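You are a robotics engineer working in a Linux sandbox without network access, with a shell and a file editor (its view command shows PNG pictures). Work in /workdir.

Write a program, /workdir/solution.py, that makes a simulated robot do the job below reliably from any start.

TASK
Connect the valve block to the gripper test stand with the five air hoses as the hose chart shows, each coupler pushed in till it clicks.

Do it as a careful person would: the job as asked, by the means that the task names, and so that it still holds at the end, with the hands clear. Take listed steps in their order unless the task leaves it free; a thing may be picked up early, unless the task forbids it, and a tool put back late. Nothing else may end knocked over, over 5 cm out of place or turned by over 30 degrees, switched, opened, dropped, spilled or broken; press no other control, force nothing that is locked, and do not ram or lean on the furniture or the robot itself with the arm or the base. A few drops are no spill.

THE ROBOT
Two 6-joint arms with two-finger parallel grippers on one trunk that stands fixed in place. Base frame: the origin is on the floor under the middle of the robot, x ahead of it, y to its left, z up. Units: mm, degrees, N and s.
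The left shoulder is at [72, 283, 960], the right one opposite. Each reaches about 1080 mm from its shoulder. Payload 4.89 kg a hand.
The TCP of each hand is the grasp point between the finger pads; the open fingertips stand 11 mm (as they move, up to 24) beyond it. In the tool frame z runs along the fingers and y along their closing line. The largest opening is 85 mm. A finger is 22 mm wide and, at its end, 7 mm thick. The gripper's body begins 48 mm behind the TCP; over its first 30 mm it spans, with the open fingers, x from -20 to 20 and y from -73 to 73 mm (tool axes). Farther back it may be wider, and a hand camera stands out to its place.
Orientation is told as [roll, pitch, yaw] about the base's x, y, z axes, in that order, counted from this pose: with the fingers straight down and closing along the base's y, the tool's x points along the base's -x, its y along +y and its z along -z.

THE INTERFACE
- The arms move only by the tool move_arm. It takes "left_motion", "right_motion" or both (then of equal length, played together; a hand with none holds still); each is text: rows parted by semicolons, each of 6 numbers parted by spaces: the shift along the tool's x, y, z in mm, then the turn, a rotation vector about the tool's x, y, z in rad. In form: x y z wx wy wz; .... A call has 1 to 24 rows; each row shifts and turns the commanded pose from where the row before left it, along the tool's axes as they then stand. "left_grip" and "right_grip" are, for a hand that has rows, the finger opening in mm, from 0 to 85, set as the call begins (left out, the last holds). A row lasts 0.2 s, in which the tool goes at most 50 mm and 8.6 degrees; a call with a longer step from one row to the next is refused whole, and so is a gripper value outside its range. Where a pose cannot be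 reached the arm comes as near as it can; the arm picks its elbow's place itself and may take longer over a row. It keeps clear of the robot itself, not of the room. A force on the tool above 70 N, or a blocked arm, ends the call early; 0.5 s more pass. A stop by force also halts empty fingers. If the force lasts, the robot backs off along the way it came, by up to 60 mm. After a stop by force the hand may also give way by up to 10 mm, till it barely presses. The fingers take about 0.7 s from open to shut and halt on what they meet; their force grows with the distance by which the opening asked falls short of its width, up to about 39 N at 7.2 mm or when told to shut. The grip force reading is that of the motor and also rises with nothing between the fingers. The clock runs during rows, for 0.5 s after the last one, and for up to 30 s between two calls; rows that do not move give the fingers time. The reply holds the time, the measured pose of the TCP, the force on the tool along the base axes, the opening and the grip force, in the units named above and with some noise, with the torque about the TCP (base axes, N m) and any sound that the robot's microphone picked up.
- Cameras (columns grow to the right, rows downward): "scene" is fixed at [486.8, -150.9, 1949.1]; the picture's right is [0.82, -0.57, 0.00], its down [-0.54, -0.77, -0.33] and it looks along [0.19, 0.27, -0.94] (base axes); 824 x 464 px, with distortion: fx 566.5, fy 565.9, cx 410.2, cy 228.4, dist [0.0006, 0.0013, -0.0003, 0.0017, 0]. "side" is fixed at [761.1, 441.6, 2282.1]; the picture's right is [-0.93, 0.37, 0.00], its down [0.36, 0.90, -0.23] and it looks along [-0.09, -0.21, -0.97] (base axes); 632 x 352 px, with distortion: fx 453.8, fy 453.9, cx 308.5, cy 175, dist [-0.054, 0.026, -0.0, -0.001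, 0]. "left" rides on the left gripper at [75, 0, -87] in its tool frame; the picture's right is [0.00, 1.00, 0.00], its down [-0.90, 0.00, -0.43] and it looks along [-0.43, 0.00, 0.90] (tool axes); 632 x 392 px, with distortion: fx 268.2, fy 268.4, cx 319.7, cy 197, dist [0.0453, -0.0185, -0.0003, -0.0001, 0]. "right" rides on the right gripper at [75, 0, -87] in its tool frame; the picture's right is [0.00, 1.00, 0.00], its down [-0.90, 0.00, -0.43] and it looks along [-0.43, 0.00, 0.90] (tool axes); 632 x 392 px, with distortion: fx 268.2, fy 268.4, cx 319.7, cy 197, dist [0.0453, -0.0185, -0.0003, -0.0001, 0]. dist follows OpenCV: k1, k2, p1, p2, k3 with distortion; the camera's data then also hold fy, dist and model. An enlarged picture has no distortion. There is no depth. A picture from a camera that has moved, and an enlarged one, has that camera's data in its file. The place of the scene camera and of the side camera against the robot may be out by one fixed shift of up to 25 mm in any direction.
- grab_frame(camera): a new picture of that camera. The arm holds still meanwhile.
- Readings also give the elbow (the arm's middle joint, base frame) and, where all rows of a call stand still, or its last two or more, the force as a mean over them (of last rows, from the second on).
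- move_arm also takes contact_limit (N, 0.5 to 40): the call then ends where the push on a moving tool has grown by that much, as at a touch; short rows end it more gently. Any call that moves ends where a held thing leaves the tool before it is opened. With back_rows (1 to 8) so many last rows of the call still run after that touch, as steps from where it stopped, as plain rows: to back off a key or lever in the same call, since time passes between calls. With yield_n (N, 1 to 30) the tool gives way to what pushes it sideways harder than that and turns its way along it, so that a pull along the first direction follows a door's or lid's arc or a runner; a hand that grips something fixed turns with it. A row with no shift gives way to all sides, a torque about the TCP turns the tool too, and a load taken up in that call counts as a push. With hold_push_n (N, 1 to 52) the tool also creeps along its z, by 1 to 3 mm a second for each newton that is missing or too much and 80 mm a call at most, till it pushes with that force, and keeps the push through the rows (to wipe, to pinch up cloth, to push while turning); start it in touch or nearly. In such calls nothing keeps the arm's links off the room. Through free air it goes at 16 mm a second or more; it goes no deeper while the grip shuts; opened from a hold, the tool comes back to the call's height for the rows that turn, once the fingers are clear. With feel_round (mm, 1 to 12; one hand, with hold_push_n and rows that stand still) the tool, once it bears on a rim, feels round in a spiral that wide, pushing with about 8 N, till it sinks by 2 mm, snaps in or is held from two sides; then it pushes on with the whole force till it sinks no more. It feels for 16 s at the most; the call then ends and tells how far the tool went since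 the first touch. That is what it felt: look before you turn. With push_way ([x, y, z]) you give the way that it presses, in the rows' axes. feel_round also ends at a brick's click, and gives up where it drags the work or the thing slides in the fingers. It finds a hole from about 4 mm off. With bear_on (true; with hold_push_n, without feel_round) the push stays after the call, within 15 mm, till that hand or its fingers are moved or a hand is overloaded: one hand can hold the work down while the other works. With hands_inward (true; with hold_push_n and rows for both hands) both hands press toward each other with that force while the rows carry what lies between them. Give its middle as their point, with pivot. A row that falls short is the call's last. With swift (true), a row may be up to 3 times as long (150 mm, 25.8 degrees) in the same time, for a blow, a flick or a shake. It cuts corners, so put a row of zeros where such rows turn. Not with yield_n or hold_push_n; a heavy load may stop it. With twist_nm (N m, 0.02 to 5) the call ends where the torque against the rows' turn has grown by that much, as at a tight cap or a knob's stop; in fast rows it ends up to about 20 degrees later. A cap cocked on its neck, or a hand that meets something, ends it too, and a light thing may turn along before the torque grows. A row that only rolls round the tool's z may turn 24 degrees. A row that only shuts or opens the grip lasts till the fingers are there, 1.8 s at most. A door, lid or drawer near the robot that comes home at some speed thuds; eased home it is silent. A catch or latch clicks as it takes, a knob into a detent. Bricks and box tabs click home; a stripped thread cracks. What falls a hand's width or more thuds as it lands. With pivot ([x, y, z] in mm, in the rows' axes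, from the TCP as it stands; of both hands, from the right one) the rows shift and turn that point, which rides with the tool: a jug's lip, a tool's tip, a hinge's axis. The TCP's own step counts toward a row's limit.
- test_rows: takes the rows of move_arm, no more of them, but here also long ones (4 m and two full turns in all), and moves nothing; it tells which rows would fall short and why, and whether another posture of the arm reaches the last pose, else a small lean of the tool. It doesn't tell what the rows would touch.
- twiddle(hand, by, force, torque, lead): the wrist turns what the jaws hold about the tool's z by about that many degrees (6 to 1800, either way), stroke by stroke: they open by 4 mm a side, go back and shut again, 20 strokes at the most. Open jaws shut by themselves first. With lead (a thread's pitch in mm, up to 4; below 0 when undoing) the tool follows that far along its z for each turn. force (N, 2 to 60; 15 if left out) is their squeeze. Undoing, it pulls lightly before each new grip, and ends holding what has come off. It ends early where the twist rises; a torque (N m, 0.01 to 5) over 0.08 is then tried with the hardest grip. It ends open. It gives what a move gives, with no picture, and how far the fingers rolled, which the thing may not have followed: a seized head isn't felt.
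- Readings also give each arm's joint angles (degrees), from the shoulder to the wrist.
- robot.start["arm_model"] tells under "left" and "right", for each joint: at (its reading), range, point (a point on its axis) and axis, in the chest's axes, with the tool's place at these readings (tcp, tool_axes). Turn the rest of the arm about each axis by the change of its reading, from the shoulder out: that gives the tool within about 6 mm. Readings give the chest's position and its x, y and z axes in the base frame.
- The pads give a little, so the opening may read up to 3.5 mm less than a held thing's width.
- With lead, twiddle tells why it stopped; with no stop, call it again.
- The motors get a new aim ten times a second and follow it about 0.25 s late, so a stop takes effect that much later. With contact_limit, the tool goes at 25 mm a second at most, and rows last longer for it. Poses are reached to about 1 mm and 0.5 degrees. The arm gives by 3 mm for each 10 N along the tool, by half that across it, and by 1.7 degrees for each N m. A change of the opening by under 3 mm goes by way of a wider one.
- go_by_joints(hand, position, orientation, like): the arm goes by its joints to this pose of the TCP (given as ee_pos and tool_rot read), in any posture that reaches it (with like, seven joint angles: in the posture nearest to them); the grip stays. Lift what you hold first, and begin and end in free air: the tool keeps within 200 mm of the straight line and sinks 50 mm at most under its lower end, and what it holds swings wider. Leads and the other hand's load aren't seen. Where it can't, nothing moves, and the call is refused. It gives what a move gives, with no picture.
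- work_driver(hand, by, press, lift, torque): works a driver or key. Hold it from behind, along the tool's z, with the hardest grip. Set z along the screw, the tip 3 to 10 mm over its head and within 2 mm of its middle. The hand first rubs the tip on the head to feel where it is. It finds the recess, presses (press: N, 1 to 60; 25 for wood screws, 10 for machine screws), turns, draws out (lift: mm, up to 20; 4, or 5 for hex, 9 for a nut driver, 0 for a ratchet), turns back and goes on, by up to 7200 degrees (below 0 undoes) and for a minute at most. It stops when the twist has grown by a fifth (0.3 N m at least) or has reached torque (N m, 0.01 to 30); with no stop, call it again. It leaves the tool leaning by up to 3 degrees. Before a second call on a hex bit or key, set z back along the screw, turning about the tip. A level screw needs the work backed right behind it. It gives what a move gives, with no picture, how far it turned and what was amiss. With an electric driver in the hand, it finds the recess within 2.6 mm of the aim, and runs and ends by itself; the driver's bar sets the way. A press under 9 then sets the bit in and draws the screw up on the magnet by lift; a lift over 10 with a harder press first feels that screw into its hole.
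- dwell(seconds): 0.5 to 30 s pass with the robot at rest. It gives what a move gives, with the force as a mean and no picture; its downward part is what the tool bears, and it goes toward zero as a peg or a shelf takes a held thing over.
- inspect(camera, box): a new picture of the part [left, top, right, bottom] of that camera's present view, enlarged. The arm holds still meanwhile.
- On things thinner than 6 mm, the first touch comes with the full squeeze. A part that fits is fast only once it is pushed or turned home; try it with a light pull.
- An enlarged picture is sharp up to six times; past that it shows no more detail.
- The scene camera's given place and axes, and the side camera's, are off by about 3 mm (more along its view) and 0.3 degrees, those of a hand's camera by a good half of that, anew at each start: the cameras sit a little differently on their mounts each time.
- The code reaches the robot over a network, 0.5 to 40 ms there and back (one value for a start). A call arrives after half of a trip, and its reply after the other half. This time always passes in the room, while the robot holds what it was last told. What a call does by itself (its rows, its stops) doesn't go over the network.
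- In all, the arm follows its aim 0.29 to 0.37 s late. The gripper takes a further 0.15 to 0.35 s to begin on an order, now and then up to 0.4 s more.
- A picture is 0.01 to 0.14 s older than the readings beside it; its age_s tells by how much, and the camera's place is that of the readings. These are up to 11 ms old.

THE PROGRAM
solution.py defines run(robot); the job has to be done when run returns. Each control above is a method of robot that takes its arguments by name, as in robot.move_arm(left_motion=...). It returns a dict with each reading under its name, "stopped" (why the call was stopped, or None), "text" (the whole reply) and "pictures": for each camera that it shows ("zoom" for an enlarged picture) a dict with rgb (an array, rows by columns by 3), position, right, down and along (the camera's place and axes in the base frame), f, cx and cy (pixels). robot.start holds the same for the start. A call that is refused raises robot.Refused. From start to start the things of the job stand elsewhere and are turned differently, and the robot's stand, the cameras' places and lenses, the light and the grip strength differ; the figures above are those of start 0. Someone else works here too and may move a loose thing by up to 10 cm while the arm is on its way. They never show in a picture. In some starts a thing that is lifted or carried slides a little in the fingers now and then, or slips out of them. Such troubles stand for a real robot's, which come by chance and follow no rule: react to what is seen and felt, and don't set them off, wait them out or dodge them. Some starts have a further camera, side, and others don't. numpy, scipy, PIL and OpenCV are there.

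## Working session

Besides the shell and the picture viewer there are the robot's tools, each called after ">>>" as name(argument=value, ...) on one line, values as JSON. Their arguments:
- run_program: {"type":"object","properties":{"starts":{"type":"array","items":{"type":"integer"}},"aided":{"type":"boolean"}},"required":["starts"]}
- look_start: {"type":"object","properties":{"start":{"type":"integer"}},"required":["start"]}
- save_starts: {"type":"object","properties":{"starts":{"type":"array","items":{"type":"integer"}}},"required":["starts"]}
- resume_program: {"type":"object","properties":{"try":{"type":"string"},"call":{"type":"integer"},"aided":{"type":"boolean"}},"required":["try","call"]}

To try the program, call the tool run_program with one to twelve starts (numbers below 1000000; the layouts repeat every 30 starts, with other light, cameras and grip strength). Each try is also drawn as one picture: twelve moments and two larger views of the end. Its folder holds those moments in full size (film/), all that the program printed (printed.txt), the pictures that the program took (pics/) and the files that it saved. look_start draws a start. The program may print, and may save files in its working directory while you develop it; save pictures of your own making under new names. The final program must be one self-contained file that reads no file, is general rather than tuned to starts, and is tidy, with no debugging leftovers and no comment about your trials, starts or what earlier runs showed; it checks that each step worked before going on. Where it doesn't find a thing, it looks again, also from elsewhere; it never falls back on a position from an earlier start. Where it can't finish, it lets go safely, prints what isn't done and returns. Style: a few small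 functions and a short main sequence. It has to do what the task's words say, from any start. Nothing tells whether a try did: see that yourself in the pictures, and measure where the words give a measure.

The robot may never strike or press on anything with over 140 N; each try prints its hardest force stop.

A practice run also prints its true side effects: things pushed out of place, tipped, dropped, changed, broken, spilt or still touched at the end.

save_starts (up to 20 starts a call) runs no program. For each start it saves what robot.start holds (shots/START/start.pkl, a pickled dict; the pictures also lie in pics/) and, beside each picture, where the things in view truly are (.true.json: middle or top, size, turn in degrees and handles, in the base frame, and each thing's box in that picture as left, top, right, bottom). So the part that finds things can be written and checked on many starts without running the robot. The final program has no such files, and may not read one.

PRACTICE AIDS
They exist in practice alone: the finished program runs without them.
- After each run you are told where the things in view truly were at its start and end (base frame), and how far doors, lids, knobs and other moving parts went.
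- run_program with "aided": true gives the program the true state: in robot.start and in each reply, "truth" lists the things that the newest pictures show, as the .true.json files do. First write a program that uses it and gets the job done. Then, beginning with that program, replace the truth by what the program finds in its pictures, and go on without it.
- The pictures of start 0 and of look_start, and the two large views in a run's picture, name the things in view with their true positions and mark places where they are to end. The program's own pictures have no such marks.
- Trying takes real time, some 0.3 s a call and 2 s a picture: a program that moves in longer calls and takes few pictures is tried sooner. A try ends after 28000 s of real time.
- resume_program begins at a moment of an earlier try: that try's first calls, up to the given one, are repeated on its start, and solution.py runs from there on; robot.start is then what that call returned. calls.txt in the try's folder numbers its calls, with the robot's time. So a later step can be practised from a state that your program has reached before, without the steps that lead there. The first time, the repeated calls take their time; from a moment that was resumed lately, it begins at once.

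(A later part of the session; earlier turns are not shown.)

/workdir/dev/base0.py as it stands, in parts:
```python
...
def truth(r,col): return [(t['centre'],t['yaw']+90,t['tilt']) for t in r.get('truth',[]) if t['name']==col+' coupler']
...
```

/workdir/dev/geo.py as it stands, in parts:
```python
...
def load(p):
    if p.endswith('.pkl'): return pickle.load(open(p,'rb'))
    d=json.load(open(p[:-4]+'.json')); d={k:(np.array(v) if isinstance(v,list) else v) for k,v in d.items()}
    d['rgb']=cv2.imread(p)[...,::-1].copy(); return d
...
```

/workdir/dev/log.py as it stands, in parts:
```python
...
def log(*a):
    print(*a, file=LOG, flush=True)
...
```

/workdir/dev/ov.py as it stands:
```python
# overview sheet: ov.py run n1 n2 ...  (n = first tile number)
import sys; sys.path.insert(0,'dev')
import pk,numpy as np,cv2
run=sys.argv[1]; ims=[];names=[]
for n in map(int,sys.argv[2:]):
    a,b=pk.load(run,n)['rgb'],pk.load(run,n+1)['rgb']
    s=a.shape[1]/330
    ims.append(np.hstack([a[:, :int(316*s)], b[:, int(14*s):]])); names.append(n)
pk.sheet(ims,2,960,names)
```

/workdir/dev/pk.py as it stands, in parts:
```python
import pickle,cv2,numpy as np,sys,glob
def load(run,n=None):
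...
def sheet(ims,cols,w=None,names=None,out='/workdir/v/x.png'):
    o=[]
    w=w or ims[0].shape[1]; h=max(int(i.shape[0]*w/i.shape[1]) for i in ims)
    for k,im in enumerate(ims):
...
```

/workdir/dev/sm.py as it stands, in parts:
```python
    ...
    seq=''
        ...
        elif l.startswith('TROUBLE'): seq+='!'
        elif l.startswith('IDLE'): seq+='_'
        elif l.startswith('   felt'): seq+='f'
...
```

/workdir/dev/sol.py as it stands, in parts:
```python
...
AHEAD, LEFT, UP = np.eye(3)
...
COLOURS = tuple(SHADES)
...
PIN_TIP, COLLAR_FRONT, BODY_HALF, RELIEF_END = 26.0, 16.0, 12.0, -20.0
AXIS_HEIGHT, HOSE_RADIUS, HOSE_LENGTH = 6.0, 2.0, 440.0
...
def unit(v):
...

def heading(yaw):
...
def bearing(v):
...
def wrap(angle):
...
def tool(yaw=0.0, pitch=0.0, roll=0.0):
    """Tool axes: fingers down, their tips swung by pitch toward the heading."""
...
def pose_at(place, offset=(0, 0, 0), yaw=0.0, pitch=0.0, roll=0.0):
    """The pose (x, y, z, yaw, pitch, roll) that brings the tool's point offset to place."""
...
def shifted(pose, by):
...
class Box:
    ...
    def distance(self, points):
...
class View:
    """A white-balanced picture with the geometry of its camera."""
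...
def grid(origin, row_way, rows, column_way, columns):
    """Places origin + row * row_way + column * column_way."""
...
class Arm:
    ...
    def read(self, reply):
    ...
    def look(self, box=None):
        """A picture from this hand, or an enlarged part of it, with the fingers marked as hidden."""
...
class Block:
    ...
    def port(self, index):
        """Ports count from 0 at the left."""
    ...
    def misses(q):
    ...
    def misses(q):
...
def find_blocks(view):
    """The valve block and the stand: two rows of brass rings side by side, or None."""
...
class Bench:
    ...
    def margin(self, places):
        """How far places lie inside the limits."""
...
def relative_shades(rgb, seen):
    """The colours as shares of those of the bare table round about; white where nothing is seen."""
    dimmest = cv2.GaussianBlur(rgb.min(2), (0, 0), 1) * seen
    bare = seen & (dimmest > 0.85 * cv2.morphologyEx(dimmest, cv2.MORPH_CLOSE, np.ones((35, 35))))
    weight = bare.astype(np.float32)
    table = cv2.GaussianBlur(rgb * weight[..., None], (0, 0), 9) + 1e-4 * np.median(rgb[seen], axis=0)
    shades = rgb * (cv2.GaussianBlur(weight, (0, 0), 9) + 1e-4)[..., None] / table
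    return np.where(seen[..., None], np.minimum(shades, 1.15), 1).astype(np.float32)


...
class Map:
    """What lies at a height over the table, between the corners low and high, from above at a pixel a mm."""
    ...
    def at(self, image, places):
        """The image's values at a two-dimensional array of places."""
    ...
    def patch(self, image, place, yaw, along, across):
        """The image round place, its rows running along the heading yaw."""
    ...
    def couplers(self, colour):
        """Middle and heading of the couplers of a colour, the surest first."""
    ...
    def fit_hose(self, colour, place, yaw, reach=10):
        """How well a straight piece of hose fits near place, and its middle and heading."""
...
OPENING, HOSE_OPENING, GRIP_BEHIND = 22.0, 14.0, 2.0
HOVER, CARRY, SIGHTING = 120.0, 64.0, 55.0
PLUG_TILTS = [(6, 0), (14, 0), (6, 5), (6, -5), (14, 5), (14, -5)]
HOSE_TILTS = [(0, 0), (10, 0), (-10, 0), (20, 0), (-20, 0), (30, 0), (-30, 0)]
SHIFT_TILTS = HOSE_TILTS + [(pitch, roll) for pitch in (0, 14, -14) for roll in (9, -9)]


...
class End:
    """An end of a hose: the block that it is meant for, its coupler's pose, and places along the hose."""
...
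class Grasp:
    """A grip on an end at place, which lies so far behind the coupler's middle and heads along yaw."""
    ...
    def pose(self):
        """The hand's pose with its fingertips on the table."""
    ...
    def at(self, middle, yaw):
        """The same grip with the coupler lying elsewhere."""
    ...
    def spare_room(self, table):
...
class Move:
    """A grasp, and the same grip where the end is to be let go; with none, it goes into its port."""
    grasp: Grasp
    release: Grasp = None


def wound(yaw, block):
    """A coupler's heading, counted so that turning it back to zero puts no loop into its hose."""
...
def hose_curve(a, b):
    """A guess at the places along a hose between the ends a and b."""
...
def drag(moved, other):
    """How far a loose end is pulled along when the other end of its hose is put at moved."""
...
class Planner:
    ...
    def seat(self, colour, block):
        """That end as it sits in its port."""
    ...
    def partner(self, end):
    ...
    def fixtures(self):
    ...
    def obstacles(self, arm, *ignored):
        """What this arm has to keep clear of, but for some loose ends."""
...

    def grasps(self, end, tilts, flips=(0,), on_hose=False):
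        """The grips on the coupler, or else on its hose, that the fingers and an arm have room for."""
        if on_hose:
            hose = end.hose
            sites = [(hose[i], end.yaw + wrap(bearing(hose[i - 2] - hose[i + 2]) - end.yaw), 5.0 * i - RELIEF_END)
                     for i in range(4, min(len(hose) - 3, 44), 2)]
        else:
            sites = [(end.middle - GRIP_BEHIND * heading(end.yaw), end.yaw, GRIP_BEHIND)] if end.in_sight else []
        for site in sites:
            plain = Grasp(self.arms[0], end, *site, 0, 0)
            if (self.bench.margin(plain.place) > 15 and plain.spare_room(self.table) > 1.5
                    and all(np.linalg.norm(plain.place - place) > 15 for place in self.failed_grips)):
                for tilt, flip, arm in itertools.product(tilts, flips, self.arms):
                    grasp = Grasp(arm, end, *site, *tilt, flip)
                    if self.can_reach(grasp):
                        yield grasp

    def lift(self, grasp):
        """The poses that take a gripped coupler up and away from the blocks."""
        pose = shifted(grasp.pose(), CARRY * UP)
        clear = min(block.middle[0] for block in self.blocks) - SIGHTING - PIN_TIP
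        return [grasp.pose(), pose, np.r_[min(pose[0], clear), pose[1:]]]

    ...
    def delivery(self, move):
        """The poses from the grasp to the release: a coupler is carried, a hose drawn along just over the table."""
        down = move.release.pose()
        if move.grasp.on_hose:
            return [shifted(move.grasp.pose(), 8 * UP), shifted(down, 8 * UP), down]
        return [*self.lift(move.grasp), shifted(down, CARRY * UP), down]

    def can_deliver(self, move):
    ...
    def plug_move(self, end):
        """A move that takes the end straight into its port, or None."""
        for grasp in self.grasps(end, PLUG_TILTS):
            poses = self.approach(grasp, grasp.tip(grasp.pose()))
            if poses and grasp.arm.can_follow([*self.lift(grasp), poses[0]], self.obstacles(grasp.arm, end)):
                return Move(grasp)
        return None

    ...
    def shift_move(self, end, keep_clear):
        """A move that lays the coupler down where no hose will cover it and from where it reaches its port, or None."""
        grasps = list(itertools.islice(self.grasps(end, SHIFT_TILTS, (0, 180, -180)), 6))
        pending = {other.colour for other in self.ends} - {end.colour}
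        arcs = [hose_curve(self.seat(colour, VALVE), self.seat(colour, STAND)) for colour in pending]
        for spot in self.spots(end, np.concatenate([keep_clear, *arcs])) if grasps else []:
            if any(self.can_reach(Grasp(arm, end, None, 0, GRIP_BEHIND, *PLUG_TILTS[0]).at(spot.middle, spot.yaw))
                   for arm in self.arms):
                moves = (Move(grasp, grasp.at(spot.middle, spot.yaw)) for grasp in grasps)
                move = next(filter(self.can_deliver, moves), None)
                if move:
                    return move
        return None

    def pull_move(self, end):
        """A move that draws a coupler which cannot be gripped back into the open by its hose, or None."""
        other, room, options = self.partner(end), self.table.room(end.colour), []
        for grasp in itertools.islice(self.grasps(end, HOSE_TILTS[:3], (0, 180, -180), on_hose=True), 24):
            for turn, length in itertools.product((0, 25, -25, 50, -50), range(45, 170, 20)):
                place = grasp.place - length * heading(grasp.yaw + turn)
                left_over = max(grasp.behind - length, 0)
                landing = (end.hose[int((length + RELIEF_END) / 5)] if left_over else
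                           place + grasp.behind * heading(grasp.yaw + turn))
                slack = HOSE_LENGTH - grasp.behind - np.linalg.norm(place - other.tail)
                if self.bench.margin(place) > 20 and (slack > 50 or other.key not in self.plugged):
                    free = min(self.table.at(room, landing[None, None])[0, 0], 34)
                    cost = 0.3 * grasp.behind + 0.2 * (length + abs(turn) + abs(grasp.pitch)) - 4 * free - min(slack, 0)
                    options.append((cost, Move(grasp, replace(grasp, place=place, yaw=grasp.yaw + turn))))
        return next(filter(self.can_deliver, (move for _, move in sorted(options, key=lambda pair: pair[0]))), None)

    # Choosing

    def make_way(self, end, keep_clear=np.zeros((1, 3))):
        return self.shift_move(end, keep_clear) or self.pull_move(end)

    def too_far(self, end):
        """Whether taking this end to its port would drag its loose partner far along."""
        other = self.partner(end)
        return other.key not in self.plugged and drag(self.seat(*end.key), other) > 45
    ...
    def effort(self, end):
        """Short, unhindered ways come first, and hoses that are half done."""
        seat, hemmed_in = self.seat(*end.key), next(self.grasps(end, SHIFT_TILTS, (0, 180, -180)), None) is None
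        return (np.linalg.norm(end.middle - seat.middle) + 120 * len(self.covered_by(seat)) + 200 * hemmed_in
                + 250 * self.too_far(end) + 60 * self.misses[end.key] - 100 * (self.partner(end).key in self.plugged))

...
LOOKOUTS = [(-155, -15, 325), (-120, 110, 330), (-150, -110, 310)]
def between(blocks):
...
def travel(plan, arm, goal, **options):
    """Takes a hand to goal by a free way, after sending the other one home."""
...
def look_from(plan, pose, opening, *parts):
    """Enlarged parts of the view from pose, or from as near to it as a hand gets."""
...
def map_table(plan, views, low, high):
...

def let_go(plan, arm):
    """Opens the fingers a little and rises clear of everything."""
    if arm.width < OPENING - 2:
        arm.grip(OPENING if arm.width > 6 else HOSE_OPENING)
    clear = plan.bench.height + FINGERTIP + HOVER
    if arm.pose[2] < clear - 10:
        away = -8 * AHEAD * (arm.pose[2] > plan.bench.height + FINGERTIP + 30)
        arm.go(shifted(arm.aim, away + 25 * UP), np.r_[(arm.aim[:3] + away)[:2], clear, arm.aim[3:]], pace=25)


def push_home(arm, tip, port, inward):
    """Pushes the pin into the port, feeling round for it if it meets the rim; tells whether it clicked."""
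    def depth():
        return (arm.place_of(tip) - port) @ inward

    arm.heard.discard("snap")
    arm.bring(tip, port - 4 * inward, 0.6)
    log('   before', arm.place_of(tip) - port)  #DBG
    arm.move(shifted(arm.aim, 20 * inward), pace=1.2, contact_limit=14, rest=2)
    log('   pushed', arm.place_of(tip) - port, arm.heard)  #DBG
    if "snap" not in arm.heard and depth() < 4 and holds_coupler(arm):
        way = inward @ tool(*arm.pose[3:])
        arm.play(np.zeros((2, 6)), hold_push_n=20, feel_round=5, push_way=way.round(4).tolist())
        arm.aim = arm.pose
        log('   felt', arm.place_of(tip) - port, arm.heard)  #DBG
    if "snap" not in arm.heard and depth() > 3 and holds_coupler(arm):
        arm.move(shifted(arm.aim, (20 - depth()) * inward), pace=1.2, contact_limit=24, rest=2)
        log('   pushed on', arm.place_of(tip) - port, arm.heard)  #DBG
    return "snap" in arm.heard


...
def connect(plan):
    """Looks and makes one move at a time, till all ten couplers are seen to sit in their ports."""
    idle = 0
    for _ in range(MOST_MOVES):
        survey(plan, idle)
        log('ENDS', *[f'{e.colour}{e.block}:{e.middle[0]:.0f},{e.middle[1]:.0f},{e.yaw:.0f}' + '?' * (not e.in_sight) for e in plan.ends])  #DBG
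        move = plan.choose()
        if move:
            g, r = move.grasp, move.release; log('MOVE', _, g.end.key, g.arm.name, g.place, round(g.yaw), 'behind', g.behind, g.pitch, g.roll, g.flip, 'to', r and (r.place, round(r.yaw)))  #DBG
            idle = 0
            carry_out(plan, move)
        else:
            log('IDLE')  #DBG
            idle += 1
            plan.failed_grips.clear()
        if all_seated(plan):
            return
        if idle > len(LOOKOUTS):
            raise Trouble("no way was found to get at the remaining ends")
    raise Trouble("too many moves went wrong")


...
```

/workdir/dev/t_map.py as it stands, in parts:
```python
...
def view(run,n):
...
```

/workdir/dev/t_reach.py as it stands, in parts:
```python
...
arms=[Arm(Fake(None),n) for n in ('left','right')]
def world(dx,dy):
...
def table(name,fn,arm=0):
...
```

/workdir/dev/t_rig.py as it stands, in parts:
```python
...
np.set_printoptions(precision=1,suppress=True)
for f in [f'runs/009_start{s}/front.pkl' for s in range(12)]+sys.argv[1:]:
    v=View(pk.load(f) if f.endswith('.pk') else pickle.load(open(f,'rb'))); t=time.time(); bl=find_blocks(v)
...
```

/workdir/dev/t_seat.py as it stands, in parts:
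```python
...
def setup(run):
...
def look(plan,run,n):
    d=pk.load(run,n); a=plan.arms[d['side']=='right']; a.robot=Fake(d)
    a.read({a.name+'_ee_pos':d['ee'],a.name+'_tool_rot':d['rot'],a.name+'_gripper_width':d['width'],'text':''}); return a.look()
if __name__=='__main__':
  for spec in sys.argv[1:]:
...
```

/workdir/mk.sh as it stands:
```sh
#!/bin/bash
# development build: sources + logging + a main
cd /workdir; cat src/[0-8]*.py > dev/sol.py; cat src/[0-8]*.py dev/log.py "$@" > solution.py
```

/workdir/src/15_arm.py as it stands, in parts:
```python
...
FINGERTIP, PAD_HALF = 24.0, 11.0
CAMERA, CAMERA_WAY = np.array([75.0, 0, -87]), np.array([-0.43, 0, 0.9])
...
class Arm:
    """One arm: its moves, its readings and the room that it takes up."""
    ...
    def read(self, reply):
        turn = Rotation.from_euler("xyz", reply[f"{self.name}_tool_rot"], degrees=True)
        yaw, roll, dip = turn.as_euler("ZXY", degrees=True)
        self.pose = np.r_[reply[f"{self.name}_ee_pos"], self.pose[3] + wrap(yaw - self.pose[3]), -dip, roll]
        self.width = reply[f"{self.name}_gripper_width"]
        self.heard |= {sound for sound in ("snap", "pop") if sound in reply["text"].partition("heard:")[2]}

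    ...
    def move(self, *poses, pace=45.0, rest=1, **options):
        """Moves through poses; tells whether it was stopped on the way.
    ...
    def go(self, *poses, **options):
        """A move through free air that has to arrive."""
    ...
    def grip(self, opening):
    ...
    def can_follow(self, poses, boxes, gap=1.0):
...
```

```bash
cd /workdir && python dev/ov.py 018_start25 16 26 31 33 41 46 49 59
```

```text
(no output)
```

View /workdir/v/x.png

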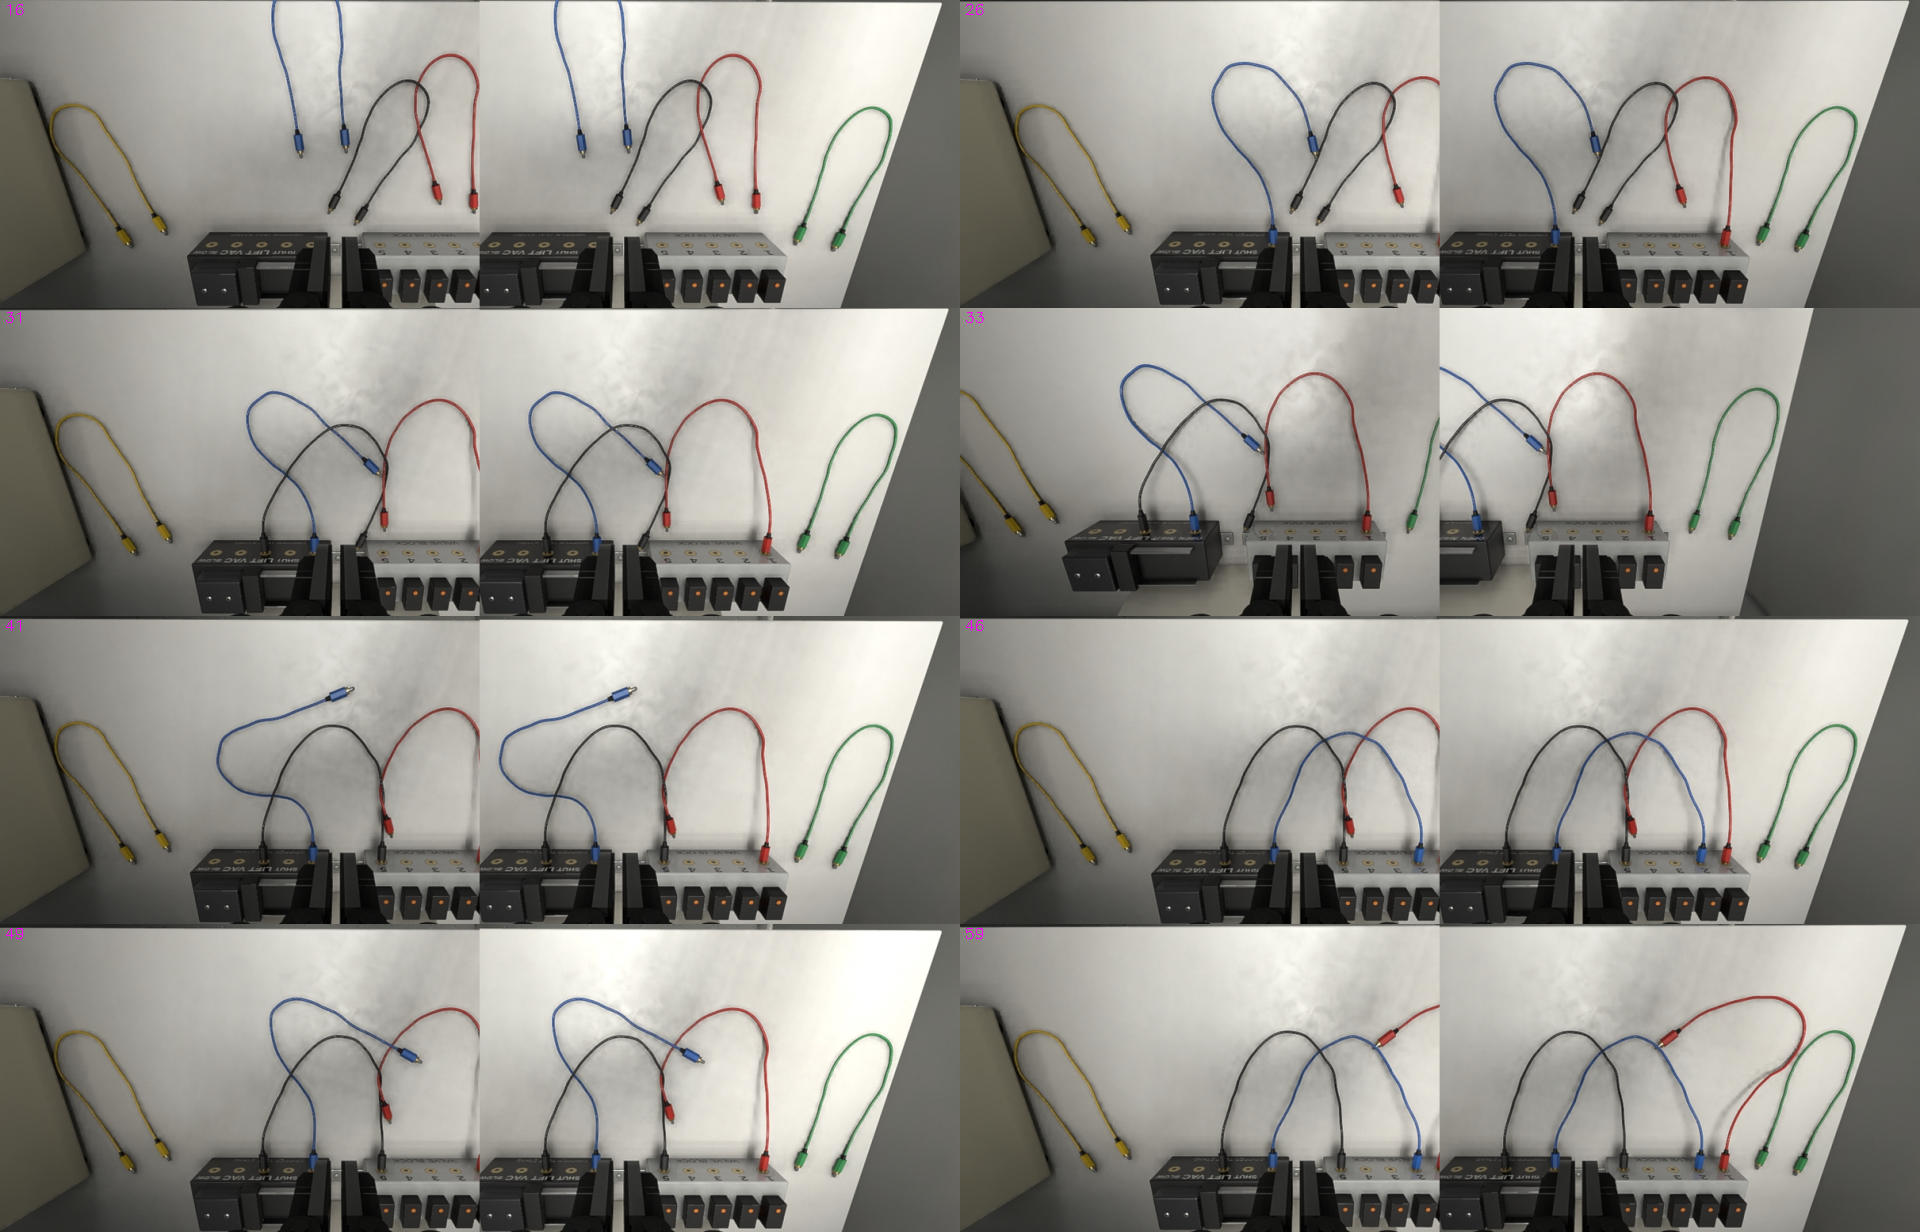

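```bash
cd /workdir && grep -A2 "MOVE 6\|MOVE 9\|MOVE 11\|MOVE 3 " runs/018_start25/log.txt | grep picture; python dev/pk.py 2 800 018_start25:48,61,67,35
```

```text
  [97] picture 35 left None
  [148] picture 48 left None
  [200] picture 61 left None
  [219] picture 67 left None
```

View /workdir/v/x.png

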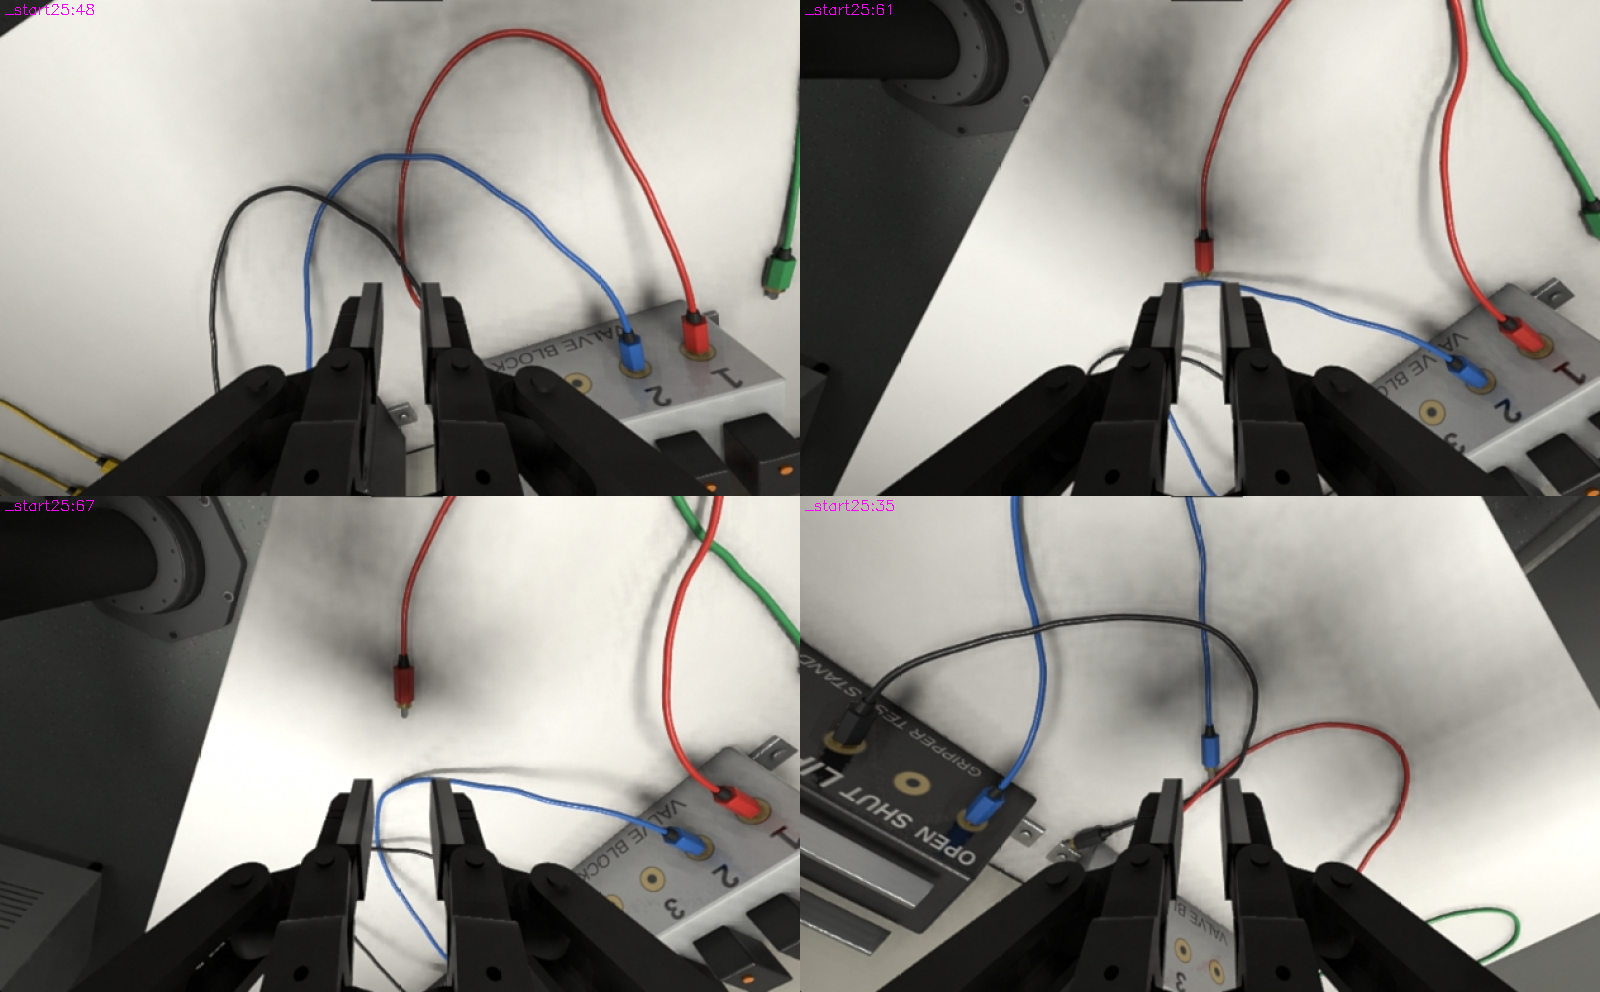

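```bash
cd /workdir && cat > dev/t_close.py <<'EOF'
# re-evaluates logged close-ups: t_close.py pattern  -> shows those with little room
import sys,re; sys.path.insert(0,'dev')
from t_seat import *
import sol
def cases(pat):
    for d in sorted(glob.glob(f'runs/{pat}_start*')):
        run=d[5:]; L=open(d+'/log.txt').read().split('\n'); plan=None
        for i,l in enumerate(L):
            if l.startswith('MOVE'):
                mv=l; n=None
            elif 'picture' in l and l.endswith('None'): n=int(l.split()[2])
            elif l.startswith('   closer'):
                plan=plan or setup(run)
                m=re.match(r'\s+closer \[(.*?)\] (-?\d+) .*room (\S+) was (\S+)',l)
                yield run,plan,n,re.search(r"\('(\w+)'",mv).group(1),float(re.search(r'behind (\S+)',mv).group(1)),np.array(m[1].split(),float),float(m[2]),float(m[3]),float(m[4])
if __name__=='__main__':
    ims,names=[],[]; k=0
    for pat in sys.argv[1:]:
      for run,plan,n,c,behind,place,yaw,room,was in cases(pat):
        t=map_table(plan,[look(plan,run,n)],place-90,place+90); k+=1
        g=Grasp(plan.arms[0],End(c,0,place,yaw),place,yaw,behind,0,0); new=g.spare_room(t)
        ok=any(np.linalg.norm(p-place)<6 for p,_ in t.couplers(c)) if behind<5 else t.fit_hose(c,place,yaw)[0]>0.3
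        if min(new,room)<3 or not ok:
            r=np.arange(-45.,46); ims.append(np.hstack([t.patch(t.shades,place,yaw,r,r)*210,255-255*t.patch(t.layers['black'],place,yaw,r,r)[...,None]*np.ones(3)]))
            names.append(f'{run[1:3]}.{run[9:]}:{n} {was:.0f} {room:.0f}>{new:.0f} {"" if ok else "LOST"}')
    print(k,len(ims)); pk.sheet(ims,6,300,names)
EOF
sed -i 's/cv2.MORPH_CLOSE, np.ones((35, 35))))/cv2.MORPH_CLOSE, DISC))/' src/30_table.py
sed -i 's/^LAMP_BOX, LAMP_HANDLE, WALL_GAP, HEADROOM = .*/&\nDISC = cv2.getStructuringElement(cv2.MORPH_ELLIPSE, (23, 23))/' src/30_table.py
sed -i 's/cv2.GaussianBlur(rgb \* weight\[..., None\], (0, 0), 9)/cv2.GaussianBlur(rgb * weight[..., None], (0, 0), 6)/; s/cv2.GaussianBlur(weight, (0, 0), 9)/cv2.GaussianBlur(weight, (0, 0), 6)/' src/30_table.py
./mk.sh; time python dev/t_close.py 016 017 018
```

```text
105 10
real	0m55.324s
user	0m50.600s
sys	0m2.138s
```

View /workdir/v/x.png

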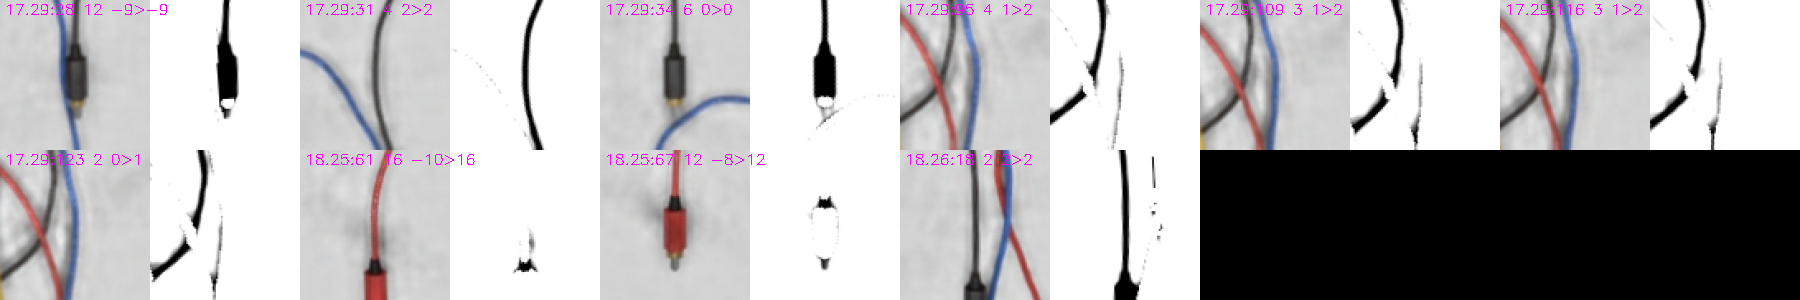

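```bash
cd /workdir && python - <<'EOF'
def sub(s,a,b):
    assert s.count(a)==1,(s.count(a),a); return s.replace(a,b)
p='src/15_arm.py'; s=open(p).read()
s=sub(s,'''        self.width = reply[f"{self.name}_gripper_width"]
''','''        self.width, self.force = reply[f"{self.name}_gripper_width"], np.array(reply[f"{self.name}_ft_force"])
''')
open(p,'w').write(s)

p='src/50_plan.py'; s=open(p).read()
s=sub(s,'''HOVER, CARRY, SIGHTING = 120.0, 64.0, 55.0
''','''HOVER, CARRY, SIGHTING, FINGER_WAY = 120.0, 64.0, 55.0, 18.0
''')
s=sub(s,'''    """A grasp, and the same grip where the end is to be let go; with none, it goes into its port."""
    grasp: Grasp
    release: Grasp = None
''','''    """A grasp, the same grip where it is to be let go (with none, it goes into its port), and how high it travels."""
    grasp: Grasp
    release: Grasp = None
    height: float = CARRY
''')
a=s.index('    def grasps(self, end'); b=s.index('    def lift(self')
s=s[:a]+'''    def grasps_at(self, end, site, tilts, flips):
        """The grips at a site (place, yaw, behind) that the fingers and an arm have room for."""
        plain = Grasp(self.arms[0], end, *site, 0, 0)
        if (self.bench.margin(plain.place) < 15 or plain.spare_room(self.table) < 1.5
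                or any(np.linalg.norm(plain.place - place) < 15 for place in self.failed_grips)):
            return []
        return filter(self.can_reach, (Grasp(arm, end, *site, *tilt, flip)
                                       for tilt, flip, arm in itertools.product(tilts, flips, self.arms)))

    def coupler_grasps(self, end, tilts=SHIFT_TILTS, flips=FLIPS):
        if end.in_sight:
            site = end.middle - GRIP_BEHIND * heading(end.yaw), end.yaw, GRIP_BEHIND
            yield from self.grasps_at(end, site, tilts, flips)

    def hose_grasps(self, end):
        hose = end.hose
        for i in range(4, min(len(hose) - 3, 50), 2):
            site = hose[i], end.yaw + wrap(bearing(hose[i - 2] - hose[i + 2]) - end.yaw), 5.0 * i - RELIEF_END
            yield from itertools.islice(self.grasps_at(end, site, HOSE_TILTS, FLIPS), 2)

'''+s[b:]
s=sub(s,'''HOSE_TILTS = [(0, 0), (10, 0), (-10, 0), (20, 0), (-20, 0), (30, 0), (-30, 0)]
SHIFT_TILTS = HOSE_TILTS + [(pitch, roll) for pitch in (0, 14, -14) for roll in (9, -9)]
''','''HOSE_TILTS, FLIPS = [(0, 0), (10, 0), (-10, 0)], (0, 180, -180)
SHIFT_TILTS = HOSE_TILTS + [(20, 0), (-20, 0), (30, 0), (-30, 0), *itertools.product((0, 14, -14), (9, -9))]
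''')
s=sub(s,'''        """The poses from the grasp to the release: a coupler is carried, a hose drawn along just over the table."""
        down = move.release.pose()
        if move.grasp.on_hose:
            return [shifted(move.grasp.pose(), 8 * UP), shifted(down, 8 * UP), down]
        return [*self.lift(move.grasp), shifted(down, CARRY * UP), down]
''','''        """The poses from the grasp to the release."""
        up = [shifted(move.grasp.pose(), move.height * UP)] if move.grasp.on_hose else self.lift(move.grasp)
        return [*up, shifted(move.release.pose(), move.height * UP), move.release.pose()]
''')
s=sub(s,'for grasp in self.grasps(end, PLUG_TILTS):','for grasp in self.coupler_grasps(end, PLUG_TILTS, [0]):')
s=sub(s,'itertools.islice(self.grasps(end, SHIFT_TILTS, (0, 180, -180)), 6)','itertools.islice(self.coupler_grasps(end), 6)')
s=sub(s,'next(self.grasps(end, SHIFT_TILTS, (0, 180, -180)), None) is None','next(self.coupler_grasps(end), None) is None')
a=s.index('    def pull_move'); b=s.index('    # Choosing')
s=s[:a]+'''    def pull_move(self, end):
        """A move that draws a coupler which cannot be gripped back into the open by its hose, or None.

        The fingers stay just over the table where nothing is in their way, and else go over the other hoses.
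        """
        other, room, options = self.partner(end), self.table.room(end.colour), []
        for grasp, turn, length in itertools.product(self.hose_grasps(end), (0, 25, -25, 50, -50), range(45, 190, 20)):
            back = -heading(grasp.yaw + turn)
            place = grasp.place + length * back
            landing = end.hose[int((length + RELIEF_END) / 5)] if length < grasp.behind else place - grasp.behind * back
            *on_the_way, at_landing = self.table.at(room, np.array([[*np.linspace(grasp.place, place, 20)[2:], landing]]))[0]
            slack = HOSE_LENGTH + BODY_HALF - grasp.behind - np.linalg.norm(place - other.tail)
            if on_the_way[-1] > FINGER_WAY and self.bench.margin(place) > 20 and (slack > 50 or other.key not in self.plugged):
                low = min(on_the_way) > FINGER_WAY
                cost = (0.3 * grasp.behind + 0.2 * (length + abs(turn) + abs(grasp.pitch)) - 4 * min(at_landing, 34)
                        - min(slack, 0) - 50 * low)
                options.append((cost, Move(grasp, replace(grasp, place=place, yaw=grasp.yaw + turn), 8 if low else 50)))
        return next(filter(self.can_deliver, (move for _, move in sorted(options, key=lambda pair: pair[0]))), None)

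'''+s[b:]
open(p,'w').write(s)

p='src/60_work.py'; s=open(p).read()
a=s.index('def let_go'); b=s.index('def push_home')
s=s[:a]+'''def let_go(plan, arm):
    """Opens the fingers a little and rises clear of everything, giving way to a hose that clings to them."""
    if arm.width < OPENING - 2:
        arm.grip(OPENING if arm.width > 6 else HOSE_OPENING)
    clear = plan.bench.height + FINGERTIP + HOVER
    away = -8 * AHEAD * (arm.pose[2] > plan.bench.height + FINGERTIP + 30)
    for _ in range(5):
        rise = (clear - arm.pose[2]) * UP
        if rise[2] < 10 or not arm.move(shifted(arm.aim, away + rise / 4), shifted(arm.aim, away + rise),
                                        pace=5, contact_limit=4):
            return
        log('   clings', arm.force)  #DBG
        slack, away = shifted(arm.aim, 20 * heading(bearing(arm.force))), np.zeros(3)
        if arm.can_follow([arm.aim, slack], plan.obstacles(arm, *plan.ends)):
            arm.move(slack, pace=5, contact_limit=6)


'''+s[b:]
s=s.replace("'to', r and (r.place, round(r.yaw)))","'to', r and (r.place, round(r.yaw), move.height))")
open(p,'w').write(s)
EOF
sed -i "s/'text':''}/'text':'',a.name+'_ft_force':[0,0,0]}/" dev/t_seat.py
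sed -i "s/elif l.startswith('IDLE'): seq+='_'/elif l.startswith('IDLE'): seq+='_'\n        elif l.startswith('   clings'): seq+='c'/" dev/sm.py
./mk.sh; cat > dev/t_sim.py <<'EOF'
# kinematic stand-in: real planner, routing and moves on a drawn table
import sys,time; sys.path.insert(0,'dev')
from t_reach import *
import sol
rng=np.random.default_rng(0); sol.log=lambda *a:None
START=pickle.load(open('shots/0/start.pkl','rb'))
class Robot:
    Refused=KeyError; start=START
    def __init__(s): s.p={n:np.array(START[n+'_ee_pos'],float) for n in('left','right')}; s.R={n:tool() for n in s.p}; s.w=dict(left=85,right=85); s.shut=14
    def move_arm(s,**k):
        n='left' if 'left_motion' in k else 'right'; rows=np.array([r.split() for r in k[n+'_motion'].split(';')],float); assert len(rows)<=24
        text=''
        for r in rows:
            assert np.linalg.norm(r[:3])<=50 and np.degrees(np.linalg.norm(r[3:]))<=8.6
            s.p[n]=s.p[n]+s.R[n]@r[:3]; s.R[n]=s.R[n]@Rotation.from_rotvec(r[3:]).as_matrix()
        s.p[n]=s.p[n]+rng.normal(0,.4,3)
        if n+'_grip' in k: s.w[n]=k[n+'_grip'] or s.shut
        if k.get('contact_limit')==14: text='heard: snap'; s.p[n]-=(6,0,0)
        o=dict(stopped=None,text=text)
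        for n in s.p: o.update({n+'_ee_pos':s.p[n],n+'_tool_rot':Rotation.from_matrix(s.R[n]*[-1,1,-1]).as_euler('xyz',degrees=True)+rng.normal(0,.2,3),n+'_gripper_width':s.w[n],n+'_ft_force':[0,0,0]})
        return o
def drawn(plan,W):
    b=plan.bench; m=Map([],b,(b.front,b.right),(b.back,b.left)); m.seen=b.margin(m.places)>6
    for x in plan.fixtures(): m.seen&=x.distance(m.places)>2
    px=lambda p:np.round((p-m.origin)[...,1::-1]).astype(np.int32); ends=[]
    for c in COLOURS:
        e=[plan.seat(c,k) if (c,k) in plan.plugged else End(c,k,*W[c,k]) for k in(0,1)]; cv=hose_curve(*e); im=np.zeros(m.seen.shape,np.float32)
        d=np.r_[0,np.cumsum(np.linalg.norm(np.diff(cv,axis=0),axis=1))]; cv=np.stack([np.interp(np.arange(0,d[-1],5),d,cv[:,i]) for i in range(3)],1); cv[:,2]=m.origin[2]
        cv2.polylines(im,[px(cv)],False,1,3)
        for x,h in zip(e,(cv,cv[::-1])):
            cv2.fillConvexPoly(im,px(grid(x.middle,heading(x.yaw),np.array([-12,16.]),heading(x.yaw+90),np.array([-6,6.])).reshape(4,3)[[0,1,3,2]]),1)
            if x.key not in plan.plugged: x.hose=h; x.yaw=wound(x.yaw,x.block); x.in_sight=bool(m.at(m.seen.astype(np.float32),x.middle[None,None])[0,0]>.5); ends.append(x)
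        m.layers[c]=im
    plan.table,plan.ends=m,ends
def one(s):
    T=truth.couplers(s); face=FACES[s]; plan=world(*face); R=Robot(); plan.arms=[Arm(R,'left'),Arm(R,'right')]
    for a in plan.arms: a.look=lambda *x:None; a.go(a.home)
    for i,(c,j) in enumerate(zip(("red","blue","yellow","green","black"),(1,0,3,4,2))): plan.ports[c,0],plan.ports[c,1]=i,j
    W={}
    for c in COLOURS:
        for k,t in enumerate(sorted([t for t in T if t[0]==c],key=lambda t:-t[1][1])): W[c,k]=(np.r_[t[1][:2],plan.bench.height+6],t[2])
    if len(W)<10: return f'{s} incomplete'
    seq=['']
    def survey(plan,first): look_from(plan,pose_at(between(plan.blocks)+LOOKOUTS[first%3],pitch=-5),4); drawn(plan,W); seq[0]+='_'*(first>0)
    def check(plan):
        for b in plan.blocks: look_from(plan,pose_at(b.middle+(-85,0,200),CAMERA),85)
    def carry(plan,mv):
        g,r=mv.grasp,mv.release; R.shut=3 if g.on_hose else 14; miss=sum(plan.misses.values()); sol.log=lambda *a: a[0]=='TROUBLE' and seq.__setitem__(0,seq[0]+f'[{a[1]}]'); CO(plan,mv)
        seq[0]+=('P' if r is None else 'h' if g.on_hose else 's')+"'"*(g.arm.name=='right')
        if sum(plan.misses.values())>miss: return
        if r and g.on_hose:
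            L=np.linalg.norm(r.place-g.place); W[g.end.key]=(r.place+g.behind*heading(r.yaw),r.yaw) if L>g.behind else (g.end.hose[int((L-20)/5)],bearing(g.end.hose[int((L-20)/5)-2]-g.end.hose[int((L-20)/5)+2]))
        elif r: W[g.end.key]=(r.place+g.behind*heading(r.yaw),r.yaw)
        me=End(*g.end.key,*W[g.end.key]) if r else plan.seat(*g.end.key); o=plan.partner(g.end)
        if o.key not in plan.plugged and drag(me,o)>0:
            u=unit((me.tail-o.tail)*(1,1,0)); W[o.key]=(o.middle+u*drag(me,o),o.yaw+.5*wrap(bearing(-u)-o.yaw))
    sol.survey,sol.check_ports,sol.carry_out,sol.look_closer=survey,check,carry,lambda p,g:g
    try: connect(plan); travel(plan,plan.arms[0],plan.arms[0].home); end='ok'
    except Trouble as t: end=f'STOP {t} '+' '.join(f'{e.colour}{e.block}:{e.middle[0]-plan.blocks[0].middle[0]:.0f},{e.middle[1]:.0f},{e.yaw:.0f}' for e in plan.ends)
    return f'{s} {face} {seq[0]} {end}'
CO=sol.carry_out
def face_of(s):
    d=pickle.load(open('dev/faces.pk','rb')); return d[s]
if __name__=='__main__':
    FACES=pickle.load(open('dev/faces.pk','rb'))
    for s in map(int,sys.argv[1:]): t=time.time(); print(one(s),round(time.time()-t),flush=True)
EOF
cat > dev/t_x.py <<'EOF'
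import sys; sys.path.insert(0,'dev')
from t_seat import *
F={}
for s in range(30):
    for run in sorted(glob.glob(f'runs/0*_start{s}')+glob.glob(f'runs/0*_start{s+30}'))[::-1]:
        try:
            f=view(run[5:],1); b=find_blocks(f); F[s]=(int(round((b[0].middle[0]-745)/50)*50),int(round((b[0].middle[1]-210)/50)*50)); break
        except Exception as e: pass
print(F); pickle.dump(F,open('dev/faces.pk','wb'))
EOF
python dev/t_x.py
```

```text
{0: (100, 0), 1: (100, 50), 2: (50, 50), 3: (100, 0), 4: (100, 0), 5: (100, 0), 13: (100, 50), 15: (100, 0), 16: (50, 0), 17: (0, 0), 19: (0, 100), 20: (100, 0), 24: (100, 0), 25: (100, 50), 26: (100, 0), 27: (100, 0), 28: (100, 100), 29: (0, 100)}
```

```bash
cd /workdir && ls runs/009_start6 runs/010_start12 | head -20; python - <<'EOF'
import json,glob
for f in sorted(glob.glob('/workdir/shots/6/pics/*.true.json')):
    d=json.load(open(f)); d=d if isinstance(d,list) else d.get('things',d)
    print(f,sorted({t['name'] for t in d}))
EOF
```

```text
runs/009_start6:
box.pkl
box.png
calls.txt
chart.pkl
chart.png
film.png
front.pkl
front.png
printed.txt
rig.pkl
rig.png
solution.py
t0.pkl
t0.png
t1.pkl
t1.png
t2.pkl
t2.png

/workdir/shots/6/pics/000_left.true.json ['black air hose', 'black coupler', 'blue air hose', 'blue coupler', 'green air hose', 'green coupler', 'red air hose', 'red coupler', 'yellow air hose', 'yellow coupler']
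/workdir/shots/6/pics/000_right.true.json ['black air hose', 'black coupler', 'blue air hose', 'blue coupler', 'green air hose', 'green coupler', 'red air hose', 'red coupler', 'yellow air hose', 'yellow coupler']
/workdir/shots/6/pics/000_scene.true.json ['black air hose', 'black coupler', 'blue air hose', 'blue coupler', 'green air hose', 'green coupler', 'red air hose', 'red coupler', 'yellow air hose', 'yellow coupler']
/workdir/shots/6/pics/000_side.true.json ['black air hose', 'black coupler', 'blue air hose', 'blue coupler', 'green air hose', 'green coupler', 'red air hose', 'red coupler', 'yellow air hose', 'yellow coupler']
```

```bash
cd /workdir && cat > dev/t_x.py <<'EOF'
import sys; sys.path.insert(0,'dev')
from t_seat import *
F=pickle.load(open('dev/faces.pk','rb'))
for s in range(30):
    if s in F: continue
    for run in sorted(glob.glob(f'runs/0*_start{s}')):
        for f in glob.glob(run+'/front.pkl')+glob.glob(run+'/p001.pk'):
            try:
                d=pickle.load(open(f,'rb')) if f.endswith('pkl') else pk.load(f)
                if 'rgb' not in d: d['rgb']=cv2.imread(f[:-3]+'png')[...,::-1]
                b=find_blocks(View(d)); F[s]=(int(round((b[0].middle[0]-745)/50)*50),int(round((b[0].middle[1]-210)/50)*50))
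            except Exception as e: print(s,f,repr(e))
print(sorted(F.items())); pickle.dump(F,open('dev/faces.pk','wb'))
EOF
python dev/t_x.py; (python dev/t_sim.py $(seq 0 14) > /tmp/a.txt 2>&1 &  python dev/t_sim.py $(seq 15 29) > /tmp/b.txt 2>&1; wait); cat /tmp/a.txt /tmp/b.txt
```

```text
[(0, (100, 0)), (1, (100, 50)), (2, (50, 50)), (3, (100, 0)), (4, (100, 0)), (5, (100, 0)), (6, (50, 50)), (7, (100, 100)), (8, (100, 0)), (9, (100, 0)), (10, (50, 0)), (11, (100, 100)), (13, (100, 50)), (15, (100, 0)), (16, (50, 0)), (17, (0, 0)), (19, (0, 100)), (20, (100, 0)), (24, (100, 0)), (25, (100, 50)), (26, (100, 0)), (27, (100, 0)), (28, (100, 100)), (29, (0, 100))]
0 (100, 0) PPsPssPPPhsPP STOP the left hand has no free way yellow0:15,-233,23 yellow1:43,-299,23 green1:-76,73,-99 20
1 (100, 50) PPPsPPPshhshhPhhPssPP ok 22
2 (50, 50) PPPsPPPsPPsPP ok 8
3 (100, 0) PPsPPPPssPPsPP STOP the left hand has no free way green1:-76,73,-67 16
4 (100, 0) PsPs'PP'PhPs[the left hand has no free way]ss[the left hand has no free way]sPP STOP the left hand has no free way yellow1:-119,-114,-50 green0:-108,441,17 green1:-87,372,17 22
5 (100, 0) PsPPsPPPsP STOP the left hand has no free way yellow0:-76,73,60 yellow1:-181,-224,0 green0:-31,440,17 green1:-10,371,17 12
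6 (50, 50) PPPsPPPshhsPsPsPP ok 36
7 (100, 100) PPPsPPPsPPsPP ok 15
8 (100, 0) PPsPPPhPssPP STOP the left hand has no free way yellow1:-166,-122,-64 green0:-41,397,27 green1:-9,333,27 21
9 (100, 0) PhPsPPPPss'PP STOP the left hand has no free way yellow1:-166,-122,-64 green0:-14,452,2 green1:-12,380,2 23
10 (50, 0) PPsPPPhPsPPhssP STOP the left hand has no free way green0:-256,148,58 green1:-76,73,-108 24
11 (100, 100) PPsPPPPsPPsPP ok 13
Traceback (most recent call last):
  File "/workdir/dev/t_sim.py", line 66, in <module>
    for s in map(int,sys.argv[1:]): t=time.time(); print(one(s),round(time.time()-t),flush=True)
                                                         ~~~^^^
  File "/workdir/dev/t_sim.py", line 36, in one
    T=truth.couplers(s); face=FACES[s]; plan=world(*face); R=Robot(); plan.arms=[Arm(R,'left'),Arm(R,'right')]
                              ~~~~~^^^
KeyError: 12
15 (100, 0) PPhPPsPPssP STOP the left hand has no free way yellow0:39,-244,-10 yellow1:26,-314,-10 green0:-256,148,58 green1:-76,73,-101 12
16 (50, 0) PPsPsPPPsPP STOP the left hand has no free way yellow0:-53,-247,5 yellow1:-46,-319,5 green1:-151,-107,-79 11
17 (0, 0) PsPPPPPsPPsPP ok 9
Traceback (most recent call last):
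  File "/workdir/dev/t_sim.py", line 66, in <module>
    for s in map(int,sys.argv[1:]): t=time.time(); print(one(s),round(time.time()-t),flush=True)
                                                         ~~~^^^
  File "/workdir/dev/t_sim.py", line 36, in one
    T=truth.couplers(s); face=FACES[s]; plan=world(*face); R=Robot(); plan.arms=[Arm(R,'left'),Arm(R,'right')]
                              ~~~~~^^^
KeyError: 18
```

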